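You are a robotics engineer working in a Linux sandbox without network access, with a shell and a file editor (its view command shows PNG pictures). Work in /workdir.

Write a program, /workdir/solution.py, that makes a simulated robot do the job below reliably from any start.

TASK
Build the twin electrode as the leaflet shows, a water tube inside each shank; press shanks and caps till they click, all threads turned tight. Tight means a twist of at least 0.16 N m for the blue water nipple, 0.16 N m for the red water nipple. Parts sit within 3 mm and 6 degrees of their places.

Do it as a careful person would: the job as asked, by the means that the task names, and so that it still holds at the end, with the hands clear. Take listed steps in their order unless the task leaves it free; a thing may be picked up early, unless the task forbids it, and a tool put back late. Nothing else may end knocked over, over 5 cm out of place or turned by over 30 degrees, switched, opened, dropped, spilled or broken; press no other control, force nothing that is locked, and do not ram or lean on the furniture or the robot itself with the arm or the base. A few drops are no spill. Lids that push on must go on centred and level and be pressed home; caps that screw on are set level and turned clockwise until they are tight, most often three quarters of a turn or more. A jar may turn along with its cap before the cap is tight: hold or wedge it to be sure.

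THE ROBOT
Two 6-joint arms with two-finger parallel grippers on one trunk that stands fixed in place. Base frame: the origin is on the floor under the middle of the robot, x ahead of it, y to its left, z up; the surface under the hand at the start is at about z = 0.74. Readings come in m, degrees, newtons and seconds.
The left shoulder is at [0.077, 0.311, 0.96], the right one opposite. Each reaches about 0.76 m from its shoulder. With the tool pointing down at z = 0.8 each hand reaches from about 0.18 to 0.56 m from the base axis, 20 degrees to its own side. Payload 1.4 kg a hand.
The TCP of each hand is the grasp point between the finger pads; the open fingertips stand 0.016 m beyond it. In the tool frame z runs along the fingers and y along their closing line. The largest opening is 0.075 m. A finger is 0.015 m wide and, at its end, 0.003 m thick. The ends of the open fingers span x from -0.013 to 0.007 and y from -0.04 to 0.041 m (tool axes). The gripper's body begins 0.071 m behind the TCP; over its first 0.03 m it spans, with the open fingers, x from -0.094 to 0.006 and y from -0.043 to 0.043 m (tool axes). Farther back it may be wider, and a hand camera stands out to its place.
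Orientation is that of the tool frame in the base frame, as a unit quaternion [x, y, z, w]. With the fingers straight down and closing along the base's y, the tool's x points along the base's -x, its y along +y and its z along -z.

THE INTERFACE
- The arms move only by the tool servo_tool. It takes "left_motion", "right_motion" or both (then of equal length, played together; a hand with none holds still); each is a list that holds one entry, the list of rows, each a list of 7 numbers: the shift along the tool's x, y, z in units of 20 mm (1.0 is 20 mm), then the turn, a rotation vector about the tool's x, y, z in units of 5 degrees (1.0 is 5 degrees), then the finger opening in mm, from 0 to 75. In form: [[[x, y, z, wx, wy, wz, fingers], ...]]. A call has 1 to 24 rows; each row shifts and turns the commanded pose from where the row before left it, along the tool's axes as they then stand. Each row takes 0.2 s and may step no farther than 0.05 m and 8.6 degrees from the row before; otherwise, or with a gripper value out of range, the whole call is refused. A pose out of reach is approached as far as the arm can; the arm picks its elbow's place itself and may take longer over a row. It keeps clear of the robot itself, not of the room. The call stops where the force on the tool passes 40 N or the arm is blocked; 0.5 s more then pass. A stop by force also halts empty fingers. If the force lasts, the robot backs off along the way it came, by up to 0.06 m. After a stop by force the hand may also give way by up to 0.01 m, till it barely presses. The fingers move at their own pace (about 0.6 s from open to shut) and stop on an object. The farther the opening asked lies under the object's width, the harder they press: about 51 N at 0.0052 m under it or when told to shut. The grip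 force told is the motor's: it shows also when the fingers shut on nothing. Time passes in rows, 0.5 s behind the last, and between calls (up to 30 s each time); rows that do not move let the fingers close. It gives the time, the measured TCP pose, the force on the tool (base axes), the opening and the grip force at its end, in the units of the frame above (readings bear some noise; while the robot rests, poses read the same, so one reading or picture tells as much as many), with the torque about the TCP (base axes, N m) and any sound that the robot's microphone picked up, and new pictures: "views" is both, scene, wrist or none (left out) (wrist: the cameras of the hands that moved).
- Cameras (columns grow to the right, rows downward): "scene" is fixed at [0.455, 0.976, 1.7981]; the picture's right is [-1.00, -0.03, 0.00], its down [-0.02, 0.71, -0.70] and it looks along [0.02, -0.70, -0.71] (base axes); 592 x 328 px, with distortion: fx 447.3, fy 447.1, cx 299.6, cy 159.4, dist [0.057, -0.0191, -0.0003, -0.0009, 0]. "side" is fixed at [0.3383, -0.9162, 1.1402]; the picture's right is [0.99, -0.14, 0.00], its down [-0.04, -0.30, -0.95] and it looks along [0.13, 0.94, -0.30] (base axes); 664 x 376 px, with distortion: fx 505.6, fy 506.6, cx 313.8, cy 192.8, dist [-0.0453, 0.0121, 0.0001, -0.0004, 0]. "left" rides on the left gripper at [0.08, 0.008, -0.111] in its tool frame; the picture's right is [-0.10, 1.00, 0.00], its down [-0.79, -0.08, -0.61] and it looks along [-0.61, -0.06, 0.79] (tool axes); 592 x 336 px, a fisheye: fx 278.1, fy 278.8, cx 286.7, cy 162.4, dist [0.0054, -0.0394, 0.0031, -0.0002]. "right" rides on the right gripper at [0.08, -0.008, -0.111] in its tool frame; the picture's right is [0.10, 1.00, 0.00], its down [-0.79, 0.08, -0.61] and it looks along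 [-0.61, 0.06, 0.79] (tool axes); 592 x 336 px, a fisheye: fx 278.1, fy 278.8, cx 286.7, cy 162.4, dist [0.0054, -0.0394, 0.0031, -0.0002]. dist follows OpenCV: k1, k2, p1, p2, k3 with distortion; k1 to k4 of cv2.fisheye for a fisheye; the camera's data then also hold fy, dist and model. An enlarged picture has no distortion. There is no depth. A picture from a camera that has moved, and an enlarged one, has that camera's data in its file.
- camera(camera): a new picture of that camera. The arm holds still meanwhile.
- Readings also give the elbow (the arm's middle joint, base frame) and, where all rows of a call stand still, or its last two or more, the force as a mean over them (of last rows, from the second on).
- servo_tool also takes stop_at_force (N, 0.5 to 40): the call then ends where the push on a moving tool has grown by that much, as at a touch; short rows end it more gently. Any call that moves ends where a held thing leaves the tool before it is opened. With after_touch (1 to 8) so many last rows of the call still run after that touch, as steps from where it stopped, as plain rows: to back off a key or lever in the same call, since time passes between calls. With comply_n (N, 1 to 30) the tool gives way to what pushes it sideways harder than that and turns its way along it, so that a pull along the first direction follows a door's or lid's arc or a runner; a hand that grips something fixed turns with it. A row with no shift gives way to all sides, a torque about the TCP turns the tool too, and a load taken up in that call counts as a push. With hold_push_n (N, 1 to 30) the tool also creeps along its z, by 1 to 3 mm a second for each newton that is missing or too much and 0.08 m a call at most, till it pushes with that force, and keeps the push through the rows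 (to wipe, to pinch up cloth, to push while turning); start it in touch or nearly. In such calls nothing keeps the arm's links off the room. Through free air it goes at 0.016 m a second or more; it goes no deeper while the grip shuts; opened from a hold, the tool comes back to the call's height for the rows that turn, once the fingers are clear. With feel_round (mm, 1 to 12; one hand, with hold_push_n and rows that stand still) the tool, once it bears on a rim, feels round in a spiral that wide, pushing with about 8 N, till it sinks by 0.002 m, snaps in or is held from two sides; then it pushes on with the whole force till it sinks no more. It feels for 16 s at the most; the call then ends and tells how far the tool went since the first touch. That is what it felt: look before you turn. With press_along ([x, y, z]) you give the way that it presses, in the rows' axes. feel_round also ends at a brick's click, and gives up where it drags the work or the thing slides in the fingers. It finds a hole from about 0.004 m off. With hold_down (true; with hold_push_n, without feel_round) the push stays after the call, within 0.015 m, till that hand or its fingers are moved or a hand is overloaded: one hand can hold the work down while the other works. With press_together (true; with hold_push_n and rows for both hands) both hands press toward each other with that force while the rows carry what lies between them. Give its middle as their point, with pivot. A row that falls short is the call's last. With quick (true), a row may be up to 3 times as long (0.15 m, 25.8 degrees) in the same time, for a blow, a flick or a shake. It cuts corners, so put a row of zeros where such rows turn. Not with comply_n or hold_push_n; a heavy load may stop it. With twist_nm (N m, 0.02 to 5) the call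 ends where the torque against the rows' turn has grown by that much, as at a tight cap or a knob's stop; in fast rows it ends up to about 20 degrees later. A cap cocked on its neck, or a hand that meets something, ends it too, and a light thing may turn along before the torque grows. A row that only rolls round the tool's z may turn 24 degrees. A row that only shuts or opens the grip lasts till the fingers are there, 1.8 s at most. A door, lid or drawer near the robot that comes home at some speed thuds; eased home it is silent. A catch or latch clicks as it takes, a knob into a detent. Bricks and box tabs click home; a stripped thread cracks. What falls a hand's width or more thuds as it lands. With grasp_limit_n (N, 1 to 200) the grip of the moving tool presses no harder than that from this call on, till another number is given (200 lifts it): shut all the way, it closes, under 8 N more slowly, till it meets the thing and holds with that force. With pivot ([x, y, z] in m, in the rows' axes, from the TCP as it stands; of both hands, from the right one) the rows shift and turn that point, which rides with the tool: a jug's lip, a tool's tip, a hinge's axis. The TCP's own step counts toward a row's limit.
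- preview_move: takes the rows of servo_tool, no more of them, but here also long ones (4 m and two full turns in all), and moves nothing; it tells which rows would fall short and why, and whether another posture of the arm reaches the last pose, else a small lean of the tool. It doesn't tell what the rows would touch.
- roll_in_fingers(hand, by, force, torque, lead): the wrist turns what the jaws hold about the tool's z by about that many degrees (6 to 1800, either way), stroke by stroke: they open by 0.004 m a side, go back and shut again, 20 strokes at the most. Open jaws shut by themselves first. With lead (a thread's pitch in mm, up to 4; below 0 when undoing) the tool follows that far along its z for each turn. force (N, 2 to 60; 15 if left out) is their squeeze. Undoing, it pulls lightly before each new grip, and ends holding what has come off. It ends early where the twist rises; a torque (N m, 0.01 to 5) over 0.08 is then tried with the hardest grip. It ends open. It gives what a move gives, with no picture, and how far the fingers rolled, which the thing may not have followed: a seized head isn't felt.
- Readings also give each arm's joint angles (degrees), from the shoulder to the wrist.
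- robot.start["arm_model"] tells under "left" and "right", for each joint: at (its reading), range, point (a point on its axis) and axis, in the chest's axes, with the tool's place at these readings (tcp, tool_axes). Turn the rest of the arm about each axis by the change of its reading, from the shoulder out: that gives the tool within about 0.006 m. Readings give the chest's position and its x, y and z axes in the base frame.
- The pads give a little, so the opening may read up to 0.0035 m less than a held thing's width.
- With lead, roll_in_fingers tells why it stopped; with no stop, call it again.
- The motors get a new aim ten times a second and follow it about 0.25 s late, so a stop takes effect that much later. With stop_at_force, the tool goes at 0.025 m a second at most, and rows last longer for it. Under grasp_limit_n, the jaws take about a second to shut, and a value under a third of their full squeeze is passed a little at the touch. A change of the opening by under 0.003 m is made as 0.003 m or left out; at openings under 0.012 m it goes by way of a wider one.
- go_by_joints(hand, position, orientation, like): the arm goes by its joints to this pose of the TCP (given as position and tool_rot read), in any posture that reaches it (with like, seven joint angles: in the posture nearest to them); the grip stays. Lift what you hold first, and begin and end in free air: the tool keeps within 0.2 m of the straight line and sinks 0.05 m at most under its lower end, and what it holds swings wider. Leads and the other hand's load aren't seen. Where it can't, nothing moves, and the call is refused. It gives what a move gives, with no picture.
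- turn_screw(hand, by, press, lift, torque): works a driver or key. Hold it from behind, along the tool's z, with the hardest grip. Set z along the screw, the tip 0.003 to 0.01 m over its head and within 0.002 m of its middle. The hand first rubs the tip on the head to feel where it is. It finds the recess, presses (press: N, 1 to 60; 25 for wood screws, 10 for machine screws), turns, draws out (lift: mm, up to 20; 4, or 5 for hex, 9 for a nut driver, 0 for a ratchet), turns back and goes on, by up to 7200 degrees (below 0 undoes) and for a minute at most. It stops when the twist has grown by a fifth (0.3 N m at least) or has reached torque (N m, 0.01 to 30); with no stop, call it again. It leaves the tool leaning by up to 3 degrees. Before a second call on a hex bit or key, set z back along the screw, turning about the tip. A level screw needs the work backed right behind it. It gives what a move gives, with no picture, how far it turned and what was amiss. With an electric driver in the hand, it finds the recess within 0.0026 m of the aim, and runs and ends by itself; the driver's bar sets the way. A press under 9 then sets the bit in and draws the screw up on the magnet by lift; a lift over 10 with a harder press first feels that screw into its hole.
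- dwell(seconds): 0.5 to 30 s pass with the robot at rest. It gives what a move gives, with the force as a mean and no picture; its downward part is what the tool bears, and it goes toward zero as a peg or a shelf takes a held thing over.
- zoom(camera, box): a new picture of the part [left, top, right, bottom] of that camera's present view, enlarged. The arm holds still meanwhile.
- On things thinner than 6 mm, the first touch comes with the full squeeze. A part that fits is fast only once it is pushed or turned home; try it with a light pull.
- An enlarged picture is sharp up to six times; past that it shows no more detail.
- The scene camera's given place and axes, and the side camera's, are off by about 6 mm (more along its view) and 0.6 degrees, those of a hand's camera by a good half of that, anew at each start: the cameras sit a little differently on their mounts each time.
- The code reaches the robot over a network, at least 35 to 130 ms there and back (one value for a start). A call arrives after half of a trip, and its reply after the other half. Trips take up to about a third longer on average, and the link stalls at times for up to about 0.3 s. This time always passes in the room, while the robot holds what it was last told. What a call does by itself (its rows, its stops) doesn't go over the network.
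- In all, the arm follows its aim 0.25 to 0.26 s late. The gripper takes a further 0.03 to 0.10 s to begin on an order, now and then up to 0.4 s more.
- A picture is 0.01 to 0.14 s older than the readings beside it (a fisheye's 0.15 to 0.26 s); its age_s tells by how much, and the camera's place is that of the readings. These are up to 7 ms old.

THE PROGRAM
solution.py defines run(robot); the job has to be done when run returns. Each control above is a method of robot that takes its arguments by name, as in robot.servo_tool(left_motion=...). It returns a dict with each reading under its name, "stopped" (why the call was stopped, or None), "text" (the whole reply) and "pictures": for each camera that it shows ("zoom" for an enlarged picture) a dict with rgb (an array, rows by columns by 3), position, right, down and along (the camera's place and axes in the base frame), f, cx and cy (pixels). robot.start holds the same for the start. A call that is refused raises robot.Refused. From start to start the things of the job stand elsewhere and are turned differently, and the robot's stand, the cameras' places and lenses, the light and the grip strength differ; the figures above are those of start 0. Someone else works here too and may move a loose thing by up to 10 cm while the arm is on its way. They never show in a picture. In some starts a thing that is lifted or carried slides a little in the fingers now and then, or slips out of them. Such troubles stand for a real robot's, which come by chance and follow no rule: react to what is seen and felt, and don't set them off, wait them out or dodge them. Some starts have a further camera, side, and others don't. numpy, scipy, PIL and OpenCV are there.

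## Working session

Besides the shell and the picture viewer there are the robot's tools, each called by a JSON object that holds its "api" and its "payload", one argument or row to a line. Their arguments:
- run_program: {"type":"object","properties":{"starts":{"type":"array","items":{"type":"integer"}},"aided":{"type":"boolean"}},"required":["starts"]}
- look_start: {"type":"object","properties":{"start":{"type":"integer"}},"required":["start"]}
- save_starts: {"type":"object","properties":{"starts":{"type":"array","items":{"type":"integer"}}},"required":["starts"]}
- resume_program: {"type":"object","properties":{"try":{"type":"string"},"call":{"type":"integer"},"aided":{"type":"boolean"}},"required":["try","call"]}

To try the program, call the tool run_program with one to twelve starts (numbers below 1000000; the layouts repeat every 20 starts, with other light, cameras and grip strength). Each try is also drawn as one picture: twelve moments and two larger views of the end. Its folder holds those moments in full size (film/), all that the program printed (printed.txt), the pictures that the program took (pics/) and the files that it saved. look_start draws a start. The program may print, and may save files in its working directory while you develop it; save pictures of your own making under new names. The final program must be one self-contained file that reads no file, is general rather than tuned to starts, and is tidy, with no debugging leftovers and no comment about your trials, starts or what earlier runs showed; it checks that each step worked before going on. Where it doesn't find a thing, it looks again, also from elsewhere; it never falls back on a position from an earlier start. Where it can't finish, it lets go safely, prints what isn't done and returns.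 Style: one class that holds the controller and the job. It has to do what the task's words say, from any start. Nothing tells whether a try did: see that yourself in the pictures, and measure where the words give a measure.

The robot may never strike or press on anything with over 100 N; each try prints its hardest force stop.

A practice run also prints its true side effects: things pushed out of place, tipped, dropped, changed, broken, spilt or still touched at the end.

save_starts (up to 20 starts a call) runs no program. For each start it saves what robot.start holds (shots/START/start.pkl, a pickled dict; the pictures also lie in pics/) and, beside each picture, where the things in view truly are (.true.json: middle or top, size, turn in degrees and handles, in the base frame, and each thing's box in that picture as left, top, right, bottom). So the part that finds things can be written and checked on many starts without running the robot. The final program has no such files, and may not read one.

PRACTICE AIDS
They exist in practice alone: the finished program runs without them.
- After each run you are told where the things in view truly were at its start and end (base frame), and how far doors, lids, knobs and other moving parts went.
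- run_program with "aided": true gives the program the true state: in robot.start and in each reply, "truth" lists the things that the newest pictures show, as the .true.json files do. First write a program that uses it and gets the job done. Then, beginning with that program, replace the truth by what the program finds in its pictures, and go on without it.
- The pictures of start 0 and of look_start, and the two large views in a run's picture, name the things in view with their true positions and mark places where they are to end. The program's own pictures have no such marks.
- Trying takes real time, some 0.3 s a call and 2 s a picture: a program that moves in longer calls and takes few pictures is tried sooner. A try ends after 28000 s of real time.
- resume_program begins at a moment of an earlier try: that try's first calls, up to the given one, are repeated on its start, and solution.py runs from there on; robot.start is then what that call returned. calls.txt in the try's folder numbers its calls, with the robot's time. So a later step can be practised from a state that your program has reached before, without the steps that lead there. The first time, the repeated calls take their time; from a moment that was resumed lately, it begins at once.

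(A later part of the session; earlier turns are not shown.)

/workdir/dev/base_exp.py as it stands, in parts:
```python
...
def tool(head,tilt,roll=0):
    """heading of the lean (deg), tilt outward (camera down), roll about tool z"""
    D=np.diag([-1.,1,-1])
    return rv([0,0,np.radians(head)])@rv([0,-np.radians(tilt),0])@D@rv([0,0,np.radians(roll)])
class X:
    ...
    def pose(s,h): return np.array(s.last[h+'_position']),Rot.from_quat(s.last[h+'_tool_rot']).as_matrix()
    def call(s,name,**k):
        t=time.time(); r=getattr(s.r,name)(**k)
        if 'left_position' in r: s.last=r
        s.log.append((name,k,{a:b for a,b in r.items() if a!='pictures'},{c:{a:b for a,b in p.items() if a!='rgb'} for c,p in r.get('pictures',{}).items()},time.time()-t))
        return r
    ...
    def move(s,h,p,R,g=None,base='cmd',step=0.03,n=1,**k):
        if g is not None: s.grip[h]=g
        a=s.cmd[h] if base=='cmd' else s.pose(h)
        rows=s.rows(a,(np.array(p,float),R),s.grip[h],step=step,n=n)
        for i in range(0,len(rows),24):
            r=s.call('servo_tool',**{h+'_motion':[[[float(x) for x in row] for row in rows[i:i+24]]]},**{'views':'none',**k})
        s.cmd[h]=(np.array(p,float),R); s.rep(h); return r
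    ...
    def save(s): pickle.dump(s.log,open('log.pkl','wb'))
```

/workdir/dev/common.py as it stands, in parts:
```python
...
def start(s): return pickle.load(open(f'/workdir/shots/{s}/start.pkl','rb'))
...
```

```bash
cd /workdir; d=$(ls -d runs/* | tail -1); cat $d/printed.txt; ls $d $d/pics
```

```text
t2.8 left at [0.398  0.2012 0.9309] err mm [-2.   1.2  0.9] deg [-0.2  0.3 -0. ] F [-3.4, 2.1, -2.0] M [0.01, 0.04, -0.08] w 0.075 q [16.0, 9.8, 0.0, 105.0, 45.5, 88.4, -3.6] 
time: 2.8
left_position: [0.398, 0.2012, 0.9309]
left_tool_rot: [0.171, 0.97, -0.032, 0.169]
left_ft_force: [-3.4, 2.1, -2.0]
left_moment: [0.01, 0.04, -0.08]
left_width: 0.075
left_grasp_force: 0.1
left_joint angles: [16.0, 9.8, 0.0, 105.0, 45.5, 88.4, -3.6]
left_elbow: [0.122, 0.282, 1.2198]
right_position: [0.2617, -0.4604, 1.0069]
right_tool_rot: [0.0, 1.0, -0.009, 0.0]
right_ft_force: [0.1, -0.4, -0.1]
right_moment: [-0.02, -0.01, 0.02]
right_width: 0.075
right_grasp_force: 0.0
right_joint angles: [-32.7, 4.3, 0.0, 94.0, 81.1, 90.9, -32.6]
right_elbow: [0.094, -0.3209, 1.2231]
left joints allow a turn about the tool's z of: [120.0, -120.0]
chest position: [0.0001, 0.0001, 0.9599]
chest axes: [[1.0, 0.0, 0.0], [0.0, 1.0, 0.0], [0.0, 0.0, 1.0]]
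t3.6 left at [0.3979 0.2011 0.931 ] err mm [-2.1  1.1  1. ] deg [-0.2  0.3 -0. ] F [-1.0, 1.2, 0.5] M [-0.03, 0.02, -0.06] w 0.075 q [16.0, 9.8, 0.0, 105.0, 45.6, 88.4, -3.7] 
t4.4 left at [0.3979 0.2011 0.931 ] err mm [-2.1  1.1  1. ] deg [-0.2  0.3 -0. ] F [-2.4, 0.0, -1.1] M [0.01, 0.05, 0.0] w 0.075 q [16.0, 9.8, 0.0, 105.0, 45.6, 88.4, -3.7] 
small steps
t5.2 left at [0.3997 0.2004 0.9313] err mm [-1.3  0.4  1.3] deg [-0.2  0.3 -0. ] F [-0.6, 0.6, 0.9] M [-0.02, -0.04, -0.05] w 0.075 q [16.0, 10.1, 0.0, 104.6, 45.6, 88.4, -3.7] 
t6.0 left at [0.4002 0.2002 0.9309] err mm [-1.8  0.2  0.9] deg [-0.2  0.2 -0. ] F [-5.5, 2.4, -1.2] M [-0.05, 0.0, -0.06] w 0.075 q [16.0, 10.2, 0.0, 104.5, 45.5, 88.4, -3.7] 
t6.8 left at [0.4015 0.2006 0.9296] err mm [-1.5  0.6 -0.4] deg [-0.1  0.4 -0. ] F [-1.3, -0.1, -0.5] M [-0.02, 0.02, 0.0] w 0.075 q [15.9, 10.6, 0.0, 104.3, 45.4, 88.4, -3.7] 
t7.6 left at [0.4015 0.2006 0.9297] err mm [-2.5  0.6 -0.3] deg [-0.1  0.4 -0. ] F [-1.3, 0.1, 0.2] M [-0.03, -0.01, -0.03] w 0.075 q [15.9, 10.6, 0.0, 104.3, 45.5, 88.4, -3.7] 
t8.4 left at [0.4033 0.2001 0.9297] err mm [-1.7  0.1 -0.3] deg [-0.2  0.4  0.1] F [-2.2, 1.1, 0.0] M [-0.01, 0.05, -0.03] w 0.075 q [15.9, 11.0, 0.0, 103.9, 45.5, 88.4, -3.7] 
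t9.2 left at [0.4052 0.1997 0.9305] err mm [-0.8 -0.3  0.5] deg [-0.2  0.2  0.1] F [-0.9, 0.2, 0.2] M [-0.02, 0.01, 0.01] w 0.075 q [15.9, 11.2, 0.0, 103.4, 45.5, 88.4, -3.7] 
t10.0 left at [0.4051 0.1992 0.9306] err mm [ 0.1 -0.8  0.6] deg [-0.3  0.1 -0.1] F [0.2, 0.6, 0.8] M [0.04, -0.02, -0.03] w 0.075 q [16.0, 11.1, 0.0, 103.5, 45.5, 88.4, -3.7] 
t10.8 left at [0.4042 0.1995 0.9301] err mm [ 0.2 -0.5  0.1] deg [-0.2  0.3 -0. ] F [1.9, 0.0, 0.2] M [0.02, 0.04, -0.01] w 0.075 q [16.0, 11.1, 0.0, 103.6, 45.5, 88.4, -3.7] 
t11.5 left at [0.4032 0.1992 0.9294] err mm [ 0.2 -0.8 -0.6] deg [-0.1  0.4 -0. ] F [4.0, 0.3, 1.4] M [0.02, 0.07, -0.08] w 0.075 q [16.1, 11.1, 0.0, 103.8, 45.5, 88.4, -3.6] 
t12.3 left at [0.4034 0.1996 0.9293] err mm [ 1.4 -0.4 -0.7] deg [-0.1  0.4 -0. ] F [1.3, 0.1, 0.3] M [0.0, 0.03, -0.02] w 0.075 q [16.0, 11.1, 0.0, 103.8, 45.5, 88.4, -3.7] 
t13.1 left at [0.401  0.1999 0.9291] err mm [ 0.  -0.1 -0.9] deg [-0.1  0.5 -0. ] F [1.5, -0.6, 0.8] M [0.01, 0.0, -0.04] w 0.075 q [16.0, 10.8, 0.0, 104.3, 45.5, 88.4, -3.7] 
t13.9 left at [0.4001 0.1999 0.9287] err mm [ 0.1 -0.1 -1.3] deg [-0.1  0.6 -0. ] F [1.0, -0.1, 0.4] M [-0.04, 0.0, 0.0] w 0.075 q [16.1, 10.6, 0.0, 104.6, 45.4, 88.4, -3.6] 
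t14.7 left at [0.3998 0.2004 0.9284] err mm [-0.2 -0.6 -1.6] deg [-0.1  0.6  0.1] F [1.9, 0.0, 1.0] M [-0.03, 0.01, -0.02] w 0.075 q [16.0, 10.5, 0.0, 104.7, 45.4, 88.4, -3.6] 
t15.5 left at [0.4001 0.2017 0.929 ] err mm [ 0.1 -0.3 -1. ] deg [-0.2  0.5  0.2] F [1.1, -1.2, 1.6] M [0.0, 0.04, 0.06] w 0.075 q [15.8, 10.4, 0.0, 104.7, 45.3, 88.3, -3.7] 
t16.3 left at [0.4    0.2013 0.929 ] err mm [ 0.  -1.7 -1. ] deg [-0.2  0.5  0.2] F [1.7, -0.7, 0.3] M [-0.03, 0.02, 0.01] w 0.075 q [15.9, 10.4, 0.0, 104.7, 45.4, 88.4, -3.6] 
t17.1 left at [0.4    0.2022 0.929 ] err mm [ 0.  -1.8 -1. ] deg [-0.2  0.5  0.2] F [1.2, -0.9, 0.2] M [-0.02, -0.01, 0.0] w 0.075 q [15.7, 10.3, 0.0, 104.8, 45.4, 88.4, -3.7] 
t17.9 left at [0.4002 0.2026 0.9289] err mm [ 0.2 -2.4 -1.1] deg [-0.2  0.5  0.2] F [1.9, -0.9, 0.4] M [0.02, 0.03, 0.04] w 0.075 q [15.7, 10.3, 0.0, 104.8, 45.3, 88.4, -3.7] 
t18.7 left at [0.3999 0.2043 0.9286] err mm [-0.1 -1.7 -1.4] deg [-0.1  0.4  0.3] F [1.2, -1.4, -0.2] M [0.0, 0.05, 0.04] w 0.075 q [15.5, 10.2, 0.0, 104.9, 45.3, 88.4, -3.9] 
t19.5 left at [0.3999 0.2043 0.9286] err mm [-0.1 -0.7 -1.4] deg [-0.1  0.4  0.3] F [1.0, -0.7, 0.2] M [-0.02, -0.02, -0.01] w 0.075 q [15.5, 10.2, 0.0, 104.9, 45.3, 88.4, -3.9] 
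t20.3 left at [0.3997 0.2037 0.9286] err mm [-0.3 -0.3 -1.4] deg [-0.1  0.4  0.2] F [0.9, -0.2, 1.4] M [-0.02, 0.04, -0.02] w 0.075 q [15.6, 10.2, 0.0, 104.9, 45.3, 88.4, -3.9] 
t21.1 left at [0.3994 0.2027 0.9286] err mm [-0.6 -0.3 -1.4] deg [-0.   0.6  0.1] F [-0.5, 0.4, -0.4] M [-0.04, -0.02, -0.02] w 0.075 q [15.7, 10.3, 0.0, 104.9, 45.3, 88.4, -3.8] 
t21.9 left at [0.3994 0.2026 0.9287] err mm [-0.6  0.6 -1.3] deg [-0.   0.5  0.1] F [-0.1, 0.7, -0.1] M [-0.03, 0.01, -0.06] w 0.075 q [15.7, 10.3, 0.0, 104.9, 45.3, 88.4, -3.8] 
t22.6 left at [0.3993 0.2022 0.9287] err mm [-0.7  1.2 -1.3] deg [-0.   0.5  0.1] F [-0.7, 0.3, 0.0] M [-0.02, 0.03, -0.02] w 0.075 q [15.8, 10.3, 0.0, 104.9, 45.3, 88.4, -3.8] 
t23.4 left at [0.3991 0.2003 0.9291] err mm [-0.9  0.3 -0.9] deg [-0.   0.4 -0.1] F [3.9, -0.4, 1.3] M [0.01, 0.06, 0.04] w 0.075 q [16.1, 10.2, 0.0, 104.9, 45.2, 88.4, -3.7] 
t24.2 left at [0.3994 0.2007 0.929 ] err mm [-0.6  0.7 -2. ] deg [-0.   0.4 -0. ] F [0.7, 0.3, -0.3] M [-0.01, 0.02, -0.03] w 0.075 q [16.0, 10.2, 0.0, 104.9, 45.2, 88.5, -3.7] 
t25.0 left at [0.3994 0.2007 0.929 ] err mm [-0.6  0.7 -3. ] deg [-0.   0.4 -0. ] F [0.1, 0.1, -1.0] M [-0.02, -0.01, -0.02] w 0.075 q [16.0, 10.2, 0.0, 104.9, 45.2, 88.5, -3.7] 
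t25.8 left at [0.399  0.2001 0.9297] err mm [-1.   0.1 -3.3] deg [-0.1  0.4 -0.2] F [0.8, 0.1, -0.7] M [-0.03, -0.02, -0.03] w 0.075 q [16.2, 10.2, 0.0, 104.8, 45.4, 88.5, -3.6] 
t26.6 left at [0.3992 0.2003 0.9305] err mm [-0.8  0.3 -3.5] deg [ 0.   0.5 -0.1] F [-0.2, 1.1, 0.1] M [0.02, -0.02, -0.03] w 0.075 q [16.1, 10.2, 0.0, 104.6, 45.6, 88.5, -3.6] 
t27.4 left at [0.3993 0.2005 0.9313] err mm [-0.7  0.5 -3.7] deg [ 0.   0.5 -0.1] F [0.1, 0.2, -0.2] M [-0.01, -0.02, -0.03] w 0.075 q [16.1, 10.2, 0.0, 104.4, 45.9, 88.5, -3.6] 
t28.2 left at [0.3994 0.2004 0.932 ] err mm [-0.6  0.4 -4. ] deg [ 0.   0.5 -0.1] F [-1.0, -0.4, -0.8] M [0.01, -0.03, 0.01] w 0.075 q [16.1, 10.2, 0.0, 104.2, 46.1, 88.5, -3.6] 
t29.0 left at [0.3994 0.2005 0.932 ] err mm [-0.6  0.5 -3. ] deg [-0.   0.5 -0. ] F [1.0, -0.9, 0.1] M [0.01, -0.03, 0.01] w 0.075 q [16.1, 10.2, 0.0, 104.2, 46.0, 88.5, -3.6] 
t29.8 left at [0.3994 0.2005 0.9319] err mm [-0.6  0.5 -2.1] deg [-0.   0.5 -0. ] F [0.5, 0.2, -0.6] M [-0.03, 0.01, 0.0] w 0.075 q [16.1, 10.2, 0.0, 104.2, 46.0, 88.5, -3.6] 
t30.6 left at [0.3998 0.2001 0.932 ] err mm [-0.2  0.1 -1. ] deg [-0.1  0.4 -0. ] F [1.7, -0.9, -0.3] M [-0.05, 0.01, -0.02] w 0.075 q [16.1, 10.2, 0.0, 104.2, 45.9, 88.5, -3.6] 
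t31.4 left at [0.4003 0.1998 0.9321] err mm [ 0.3 -0.2  0.1] deg [-0.2  0.3 -0. ] F [1.9, 0.2, -0.1] M [0.0, 0.01, -0.05] w 0.075 q [16.1, 10.2, 0.0, 104.2, 45.8, 88.5, -3.6] 
t32.2 left at [0.4001 0.1998 0.9311] err mm [ 0.1 -0.2  0.1] deg [-0.2  0.2 -0. ] F [0.7, -0.4, 0.7] M [-0.02, 0.01, -0.01] w 0.075 q [16.2, 10.2, 0.0, 104.4, 45.5, 88.5, -3.6] 
t33.0 left at [0.4003 0.1998 0.9304] err mm [ 0.3 -0.2  0.4] deg [-0.2  0.2 -0. ] F [1.3, 0.6, -0.2] M [-0.01, 0.01, -0.01] w 0.075 q [16.2, 10.2, 0.0, 104.6, 45.3, 88.5, -3.6] 
wall 22.127211809158325
t34.5 left at [0.4601 0.0816 0.8806] err mm [0.1 1.6 0.6] deg [ 0.1  0.1 -0. ] F [-7.3, 4.4, -1.8] M [-0.03, -0.07, 0.0] w 0.075 q [28.6, 39.4, 0.0, 73.5, 52.3, 90.1, 0.6] 
t36.1 left at [0.4596 0.0803 0.8809] err mm [-0.4  0.3  0.9] deg [-0.  -0.  -0.1] F [-2.1, 1.7, -0.6] M [-0.01, 0.01, -0.05] w 0.075 q [28.8, 39.3, 0.0, 73.5, 52.2, 90.1, 0.6] 
taken
t37.5 left at [0.5004 0.0504 0.868 ] err mm [ 0.4  0.4 -2. ] deg [0.2 0.2 0. ] F [5.0, -2.6, -0.2] M [0.01, 0.06, -0.04] w 0.075 q [29.8, 34.4, 0.0, 89.6, 21.3, 91.1, 1.4] 
t39.1 left at [0.5005 0.0506 0.8675] err mm [ 0.5  0.6 -2.5] deg [ 0.2  0.4 -0. ] F [2.2, -0.8, -0.7] M [-0.02, 0.02, -0.04] w 0.075 q [29.7, 34.5, 0.0, 89.6, 21.3, 91.0, 1.4] 
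taken
t40.5 left at [0.5001 0.0504 0.8469] err mm [ 0.1  0.4 -3.1] deg [0.1 0.8 0.1] F [2.8, -1.2, 0.1] M [0.01, 0.06, -0.02] w 0.075 q [30.0, 29.1, 0.0, 116.4, -19.8, 91.6, 1.5] 
t42.1 left at [0.5    0.0504 0.8467] err mm [ 0.   0.4 -3.3] deg [0.1 0.8 0.1] F [0.5, -1.8, -0.4] M [-0.05, 0.01, -0.01] w 0.075 q [30.0, 29.1, 0.0, 116.4, -19.8, 91.6, 1.5] 
taken
wall 37.95873713493347
[('servo_tool', 1.29), ('servo_tool', 0.37), ('servo_tool', 0.38), ('servo_tool', 0.42), ('servo_tool', 1.03), ('servo_tool', 0.43), ('servo_tool', 0.39), ('servo_tool', 0.38), ('servo_tool', 0.37), ('servo_tool', 0.4), ('servo_tool', 0.46), ('servo_tool', 0.97), ('servo_tool', 0.39), ('servo_tool', 0.41), ('servo_tool', 0.37), ('servo_tool', 0.39), ('servo_tool', 0.39), ('servo_tool', 0.38), ('servo_tool', 0.92), ('servo_tool', 0.39), ('servo_tool', 0.4), ('servo_tool', 0.39), ('servo_tool', 0.4), ('servo_tool', 0.38), ('servo_tool', 0.38), ('servo_tool', 2.94), ('servo_tool', 0.41), ('servo_tool', 0.4), ('servo_tool', 0.47), ('servo_tool', 0.4), ('servo_tool', 0.37), ('servo_tool', 0.44), ('servo_tool', 1.59), ('servo_tool', 0.4), ('servo_tool', 0.41), ('servo_tool', 0.48), ('servo_tool', 0.45), ('servo_tool', 0.44), ('servo_tool', 0.38), ('servo_tool', 1.84), ('dwell', 0.64), ('camera', 2.6), ('zoom', 1.83), ('servo_tool', 0.56), ('dwell', 0.65), ('camera', 2.46), ('zoom', 1.45), ('servo_tool', 0.55), ('dwell', 0.61), ('camera', 1.37), ('zoom', 1.26), ('zoom', 1.05)]
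runs/003_start0:
calls.txt
film
film.png
log.pkl
pics
printed.txt
solution.py

runs/003_start0/pics:
000_left.json
000_left.png
000_right.json
000_right.png
000_scene.json
000_scene.png
000_side.json
000_side.png
048_left.json
048_left.png
049_zoom.json
049_zoom.png
053_left.json
053_left.png
054_zoom.json
054_zoom.png
057_left.json
057_left.png
058_zoom.json
058_zoom.png
059_zoom.json
059_zoom.png
```

```bash
cd /workdir; cat > dev/tile.py <<'EOF'
import sys,cv2,numpy as np,os
out=sys.argv[1]; cols=int(sys.argv[2]); sc=float(sys.argv[3]); fs=sys.argv[4:]
ims=[cv2.imread(f) for f in fs]
ims=[cv2.resize(i,None,fx=sc,fy=sc,interpolation=cv2.INTER_AREA if sc<1 else cv2.INTER_CUBIC) for i in ims]
H=max(i.shape[0] for i in ims); W=max(i.shape[1] for i in ims)
rows=(len(ims)+cols-1)//cols; o=np.zeros((H*rows,W*cols,3),np.uint8)
for k,(i,f) in enumerate(zip(ims,fs)):
    i=i.copy(); cv2.putText(i,os.path.basename(f)[:-4],(3,14),0,0.5,(0,255,255),1)
    o[k//cols*H:k//cols*H+i.shape[0],k%cols*W:k%cols*W+i.shape[1]]=i
cv2.imwrite(out,o)
EOF
cd runs/003_start0/pics; python3 /workdir/dev/tile.py /workdir/dev/t.png 2 1 048_left.png 049_zoom.png 053_left.png 054_zoom.png 057_left.png 058_zoom.png 059_zoom.png; cat 054_zoom.json
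```

```text
{"position": [0.3901, 0.1191, 0.9137], "right": [0.5359, 0.8425, 0.056], "down": [0.2281, -0.2083, 0.9511], "along": [0.8129, -0.497, -0.3038], "f": 461.0, "cx": 292.6, "cy": 376.0, "age_s": 0.2}
```

View /workdir/dev/t.png

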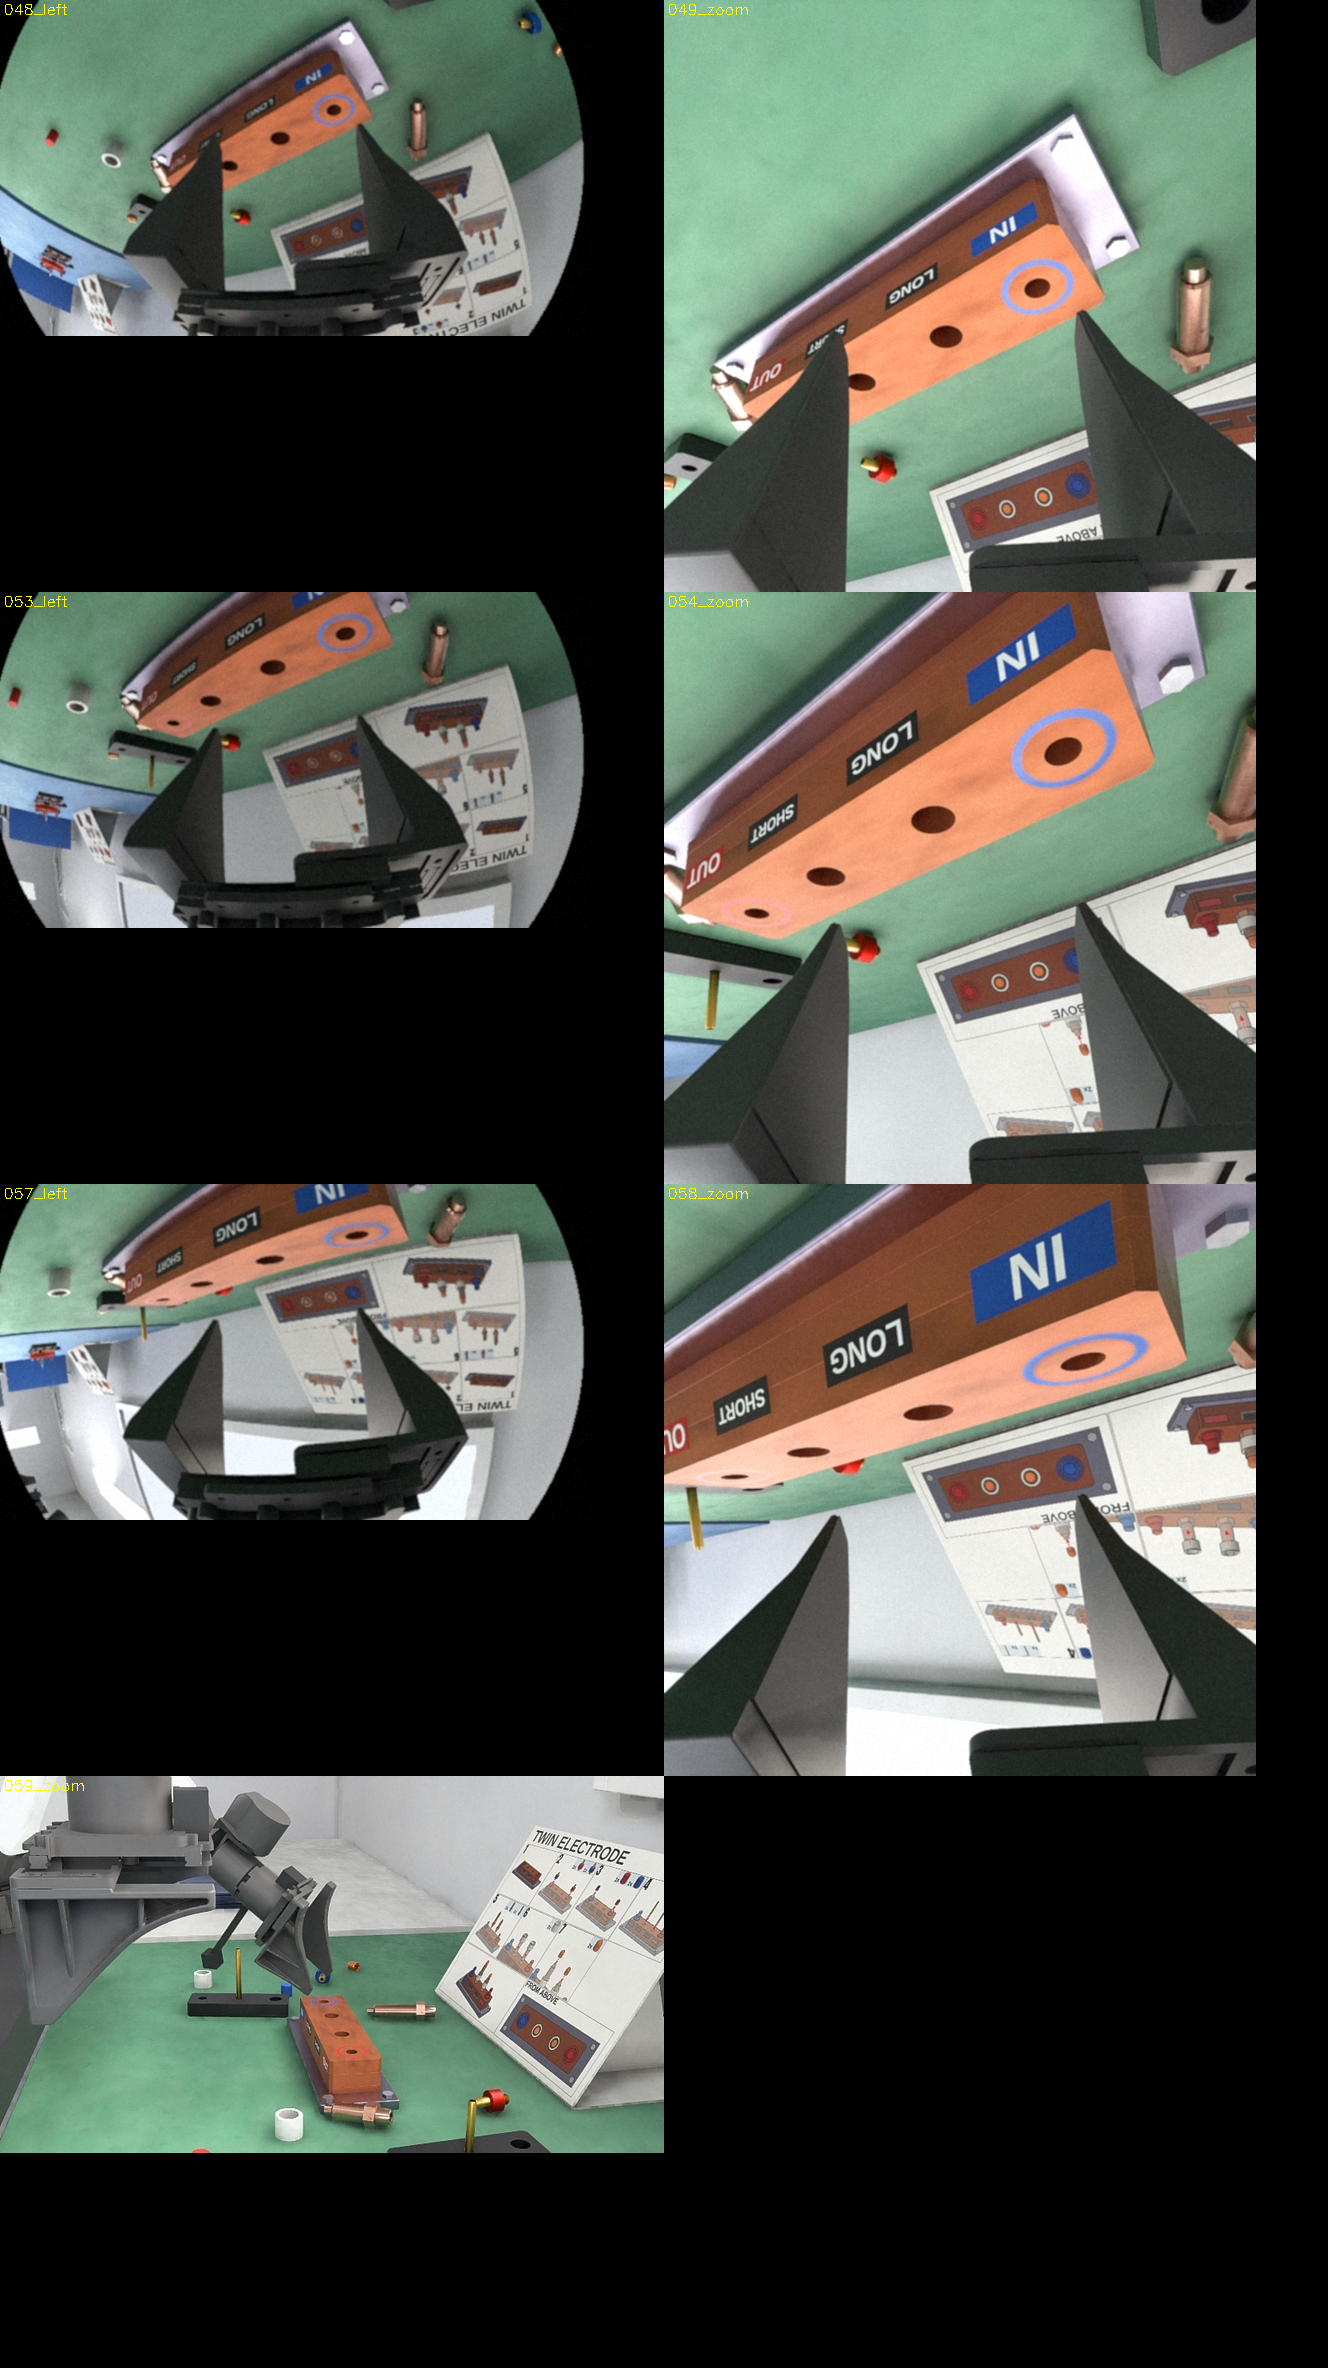

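```bash
cd /workdir; cat >> dev/base_exp.py <<'EOF'
def axes(p): return np.array([p['right'],p['down'],p['along']],float).T
def proj(p,X):
    X=(np.asarray(X,float)-p['position'])@axes(p); f=p['f']; fy=p.get('fy',f); d=p.get('dist')
    if p.get('model')=='fisheye':
        r=np.hypot(X[...,0],X[...,1]); t=np.arctan2(r,X[...,2]); t2=t*t
        td=t*(1+t2*(d[0]+t2*(d[1]+t2*(d[2]+t2*d[3])))); s=td/np.maximum(r,1e-12); x=X[...,0]*s; y=X[...,1]*s
    else:
        x=X[...,0]/X[...,2]; y=X[...,1]/X[...,2]
        if d is not None:
            r2=x*x+y*y; k=1+r2*(d[0]+r2*(d[1]+r2*d[4]))
            x,y=x*k+2*d[2]*x*y+d[3]*(r2+2*x*x), y*k+d[2]*(r2+2*y*y)+2*d[3]*x*y
    return np.stack([f*x+p['cx'],fy*y+p['cy']],-1)
def camnow(x,c):
    p=dict(x.r.start['pictures'][c])
    if c in('left','right'):
        R0=Rot.from_quat(x.r.start[c+'_tool_rot']).as_matrix(); p0=np.array(x.r.start[c+'_position']); p1,R1=x.pose(c); T=R1@R0.T
        p['position']=p1+T@(p['position']-p0)
        for k in('right','down','along'): p[k]=T@p[k]
    return p
def zoomat(x,c,P,half):
    p=camnow(x,c); u,v=proj(p,P); H,W=p['rgb'].shape[:2]
    hv=half if c in('left','right') else half*H/W
    u=np.clip(u,half,W-half); v=np.clip(v,hv,H-hv)
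    return x.call('zoom',camera=c,box=[int(u-half),int(v-hv),int(u+half),int(v+hv)])
EOF
cat dev/base_exp.py > solution.py; cat >> solution.py <<'EOF'
def run(robot):
    x=X(robot); x.rep=lambda h:None
    T={}
    for t in robot.start['truth']: T.setdefault(t['name'],[]).append(np.array(t['centre']))
    for n in ['long shank','short shank','red water nipple','short water tube','red dust cap']:
        zoomat(x,'side',T[n][0],55)
    for P in ([0.532,0.09,0.77],[0.532,-0.09,0.77]):
        zoomat(x,'side',P,55); zoomat(x,'scene',P,49)
    def look(h,P,head,tilt,half,back=0.06):
        R=tool(head,tilt); p=P+np.array([0,0,0.05])-back*np.array([np.cos(np.radians(head)),np.sin(np.radians(head)),0])
        x.move(h,[p[0],p[1],0.92],R); x.move(h,p,R); x.call('dwell',seconds=0.5)
        r=zoomat(x,h,P,half); print(r['text'])
        x.move(h,[p[0],p[1],0.92],R)
    look('left',T['blue water nipple'][0],-14,0,55)
    look('left',T['welding cap'][0],31,10,50)
    look('left',T['blue dust cap'][0],0,20,50,0.03)
    look('left',T['spatter sleeve'][0],0,20,50,0.03)
    look('left',T['long water tube'][0]+[0,0,0.04],0,20,100,0.0)
    look('left',T['long shank'][0]+[0,0,0.02],-30,30,85,0.05)
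    look('right',T['short shank'][0],58,0,80,0.05)
    look('right',T['welding cap'][1],-20,10,50,0.05)
    look('right',T['red water nipple'][0]+[0,0,0.02],10,40,50,0.04)
    x.save()
EOF
```

```text
(no output)
```

{"api": "run_program", "payload": {
  "starts": [0],
  "aided": true
}}

```text
start 0: the program ran to its end; ended at 56 s after 54 calls; force stops 0; side effects: none; picture: runs/004_start0/film.png
truly, at the start (base frame, m): long water tube middle [0.417, 0.211, 0.791], turned -100.0 degrees; spatter sleeve middle [0.367, 0.345, 0.752], turned -39.0 degrees; short water tube middle [0.601, -0.274, 0.779], turned -83.0 degrees; spatter sleeve middle [0.44, -0.18, 0.752], turned -46.0 degrees; long shank middle [0.651, 0.148, 0.752], turned 164.0 degrees; welding cap middle [0.633, 0.402, 0.748], turned 121.0 degrees; blue water nipple middle [0.567, 0.334, 0.753], turned -104.0 degrees; blue dust cap middle [0.498, 0.275, 0.75], turned -81.0 degrees; short shank middle [0.517, -0.164, 0.752], turned 148.0 degrees; welding cap middle [0.556, -0.353, 0.748], turned -149.0 degrees; red water nipple middle [0.669, -0.158, 0.753], turned -173.0 degrees; red dust cap middle [0.346, -0.24, 0.75], turned -51.0 degrees; long shank block middle [0.417, 0.211, 0.75], turned -100.0 degrees
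truly, at the end (base frame, m): long water tube middle [0.417, 0.211, 0.791], turned -100.0 degrees; spatter sleeve middle [0.367, 0.345, 0.752], turned -39.0 degrees; short water tube middle [0.601, -0.274, 0.779], turned -83.0 degrees; spatter sleeve middle [0.44, -0.18, 0.752], turned -46.0 degrees; long shank middle [0.651, 0.148, 0.752], turned 164.0 degrees; welding cap middle [0.633, 0.402, 0.748], turned 121.0 degrees; blue water nipple middle [0.567, 0.334, 0.753], turned -104.0 degrees; blue dust cap middle [0.498, 0.275, 0.75], turned -81.0 degrees; short shank middle [0.517, -0.164, 0.752], turned 148.0 degrees; welding cap middle [0.556, -0.353, 0.748], turned -149.0 degrees; red water nipple middle [0.669, -0.158, 0.753], turned -173.0 degrees; red dust cap middle [0.346, -0.24, 0.75], turned -51.0 degrees; long shank block middle [0.417, 0.211, 0.75], turned -100.0 degrees; short shank block middle [0.601, -0.274, 0.75], turned -83.0 degrees; leaflet middle [0.844, 0.047, 0.873], turned -87.0 degrees
5.19 times; it has an f, cx and cy of its own
5.23 times; it has an f, cx and cy of its own
5.57 times; it has an f, cx and cy of its own
5.58 times; it has an f, cx and cy of its own
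2.59 times; it has an f, cx and cy of its own
1.56 times; it has an f, cx and cy of its own
3.49 times; it has an f, cx and cy of its own
5.73 times; it has an f, cx and cy of its own
5.34 times; it has an f, cx and cy of its own
```

```bash
cd /workdir; d=$(ls -d runs/* | tail -1); cd $d/pics; ls *zoom.png; python3 /workdir/dev/tile.py /workdir/dev/t.png 3 1 $(ls *zoom.png | head -9);  python3 /workdir/dev/tile.py /workdir/dev/t2.png 3 1 $(ls *zoom.png | tail -9)
```

```text
001_zoom.png
002_zoom.png
003_zoom.png
004_zoom.png
005_zoom.png
006_zoom.png
007_zoom.png
008_zoom.png
009_zoom.png
014_zoom.png
020_zoom.png
026_zoom.png
032_zoom.png
038_zoom.png
044_zoom.png
050_zoom.png
056_zoom.png
062_zoom.png
```

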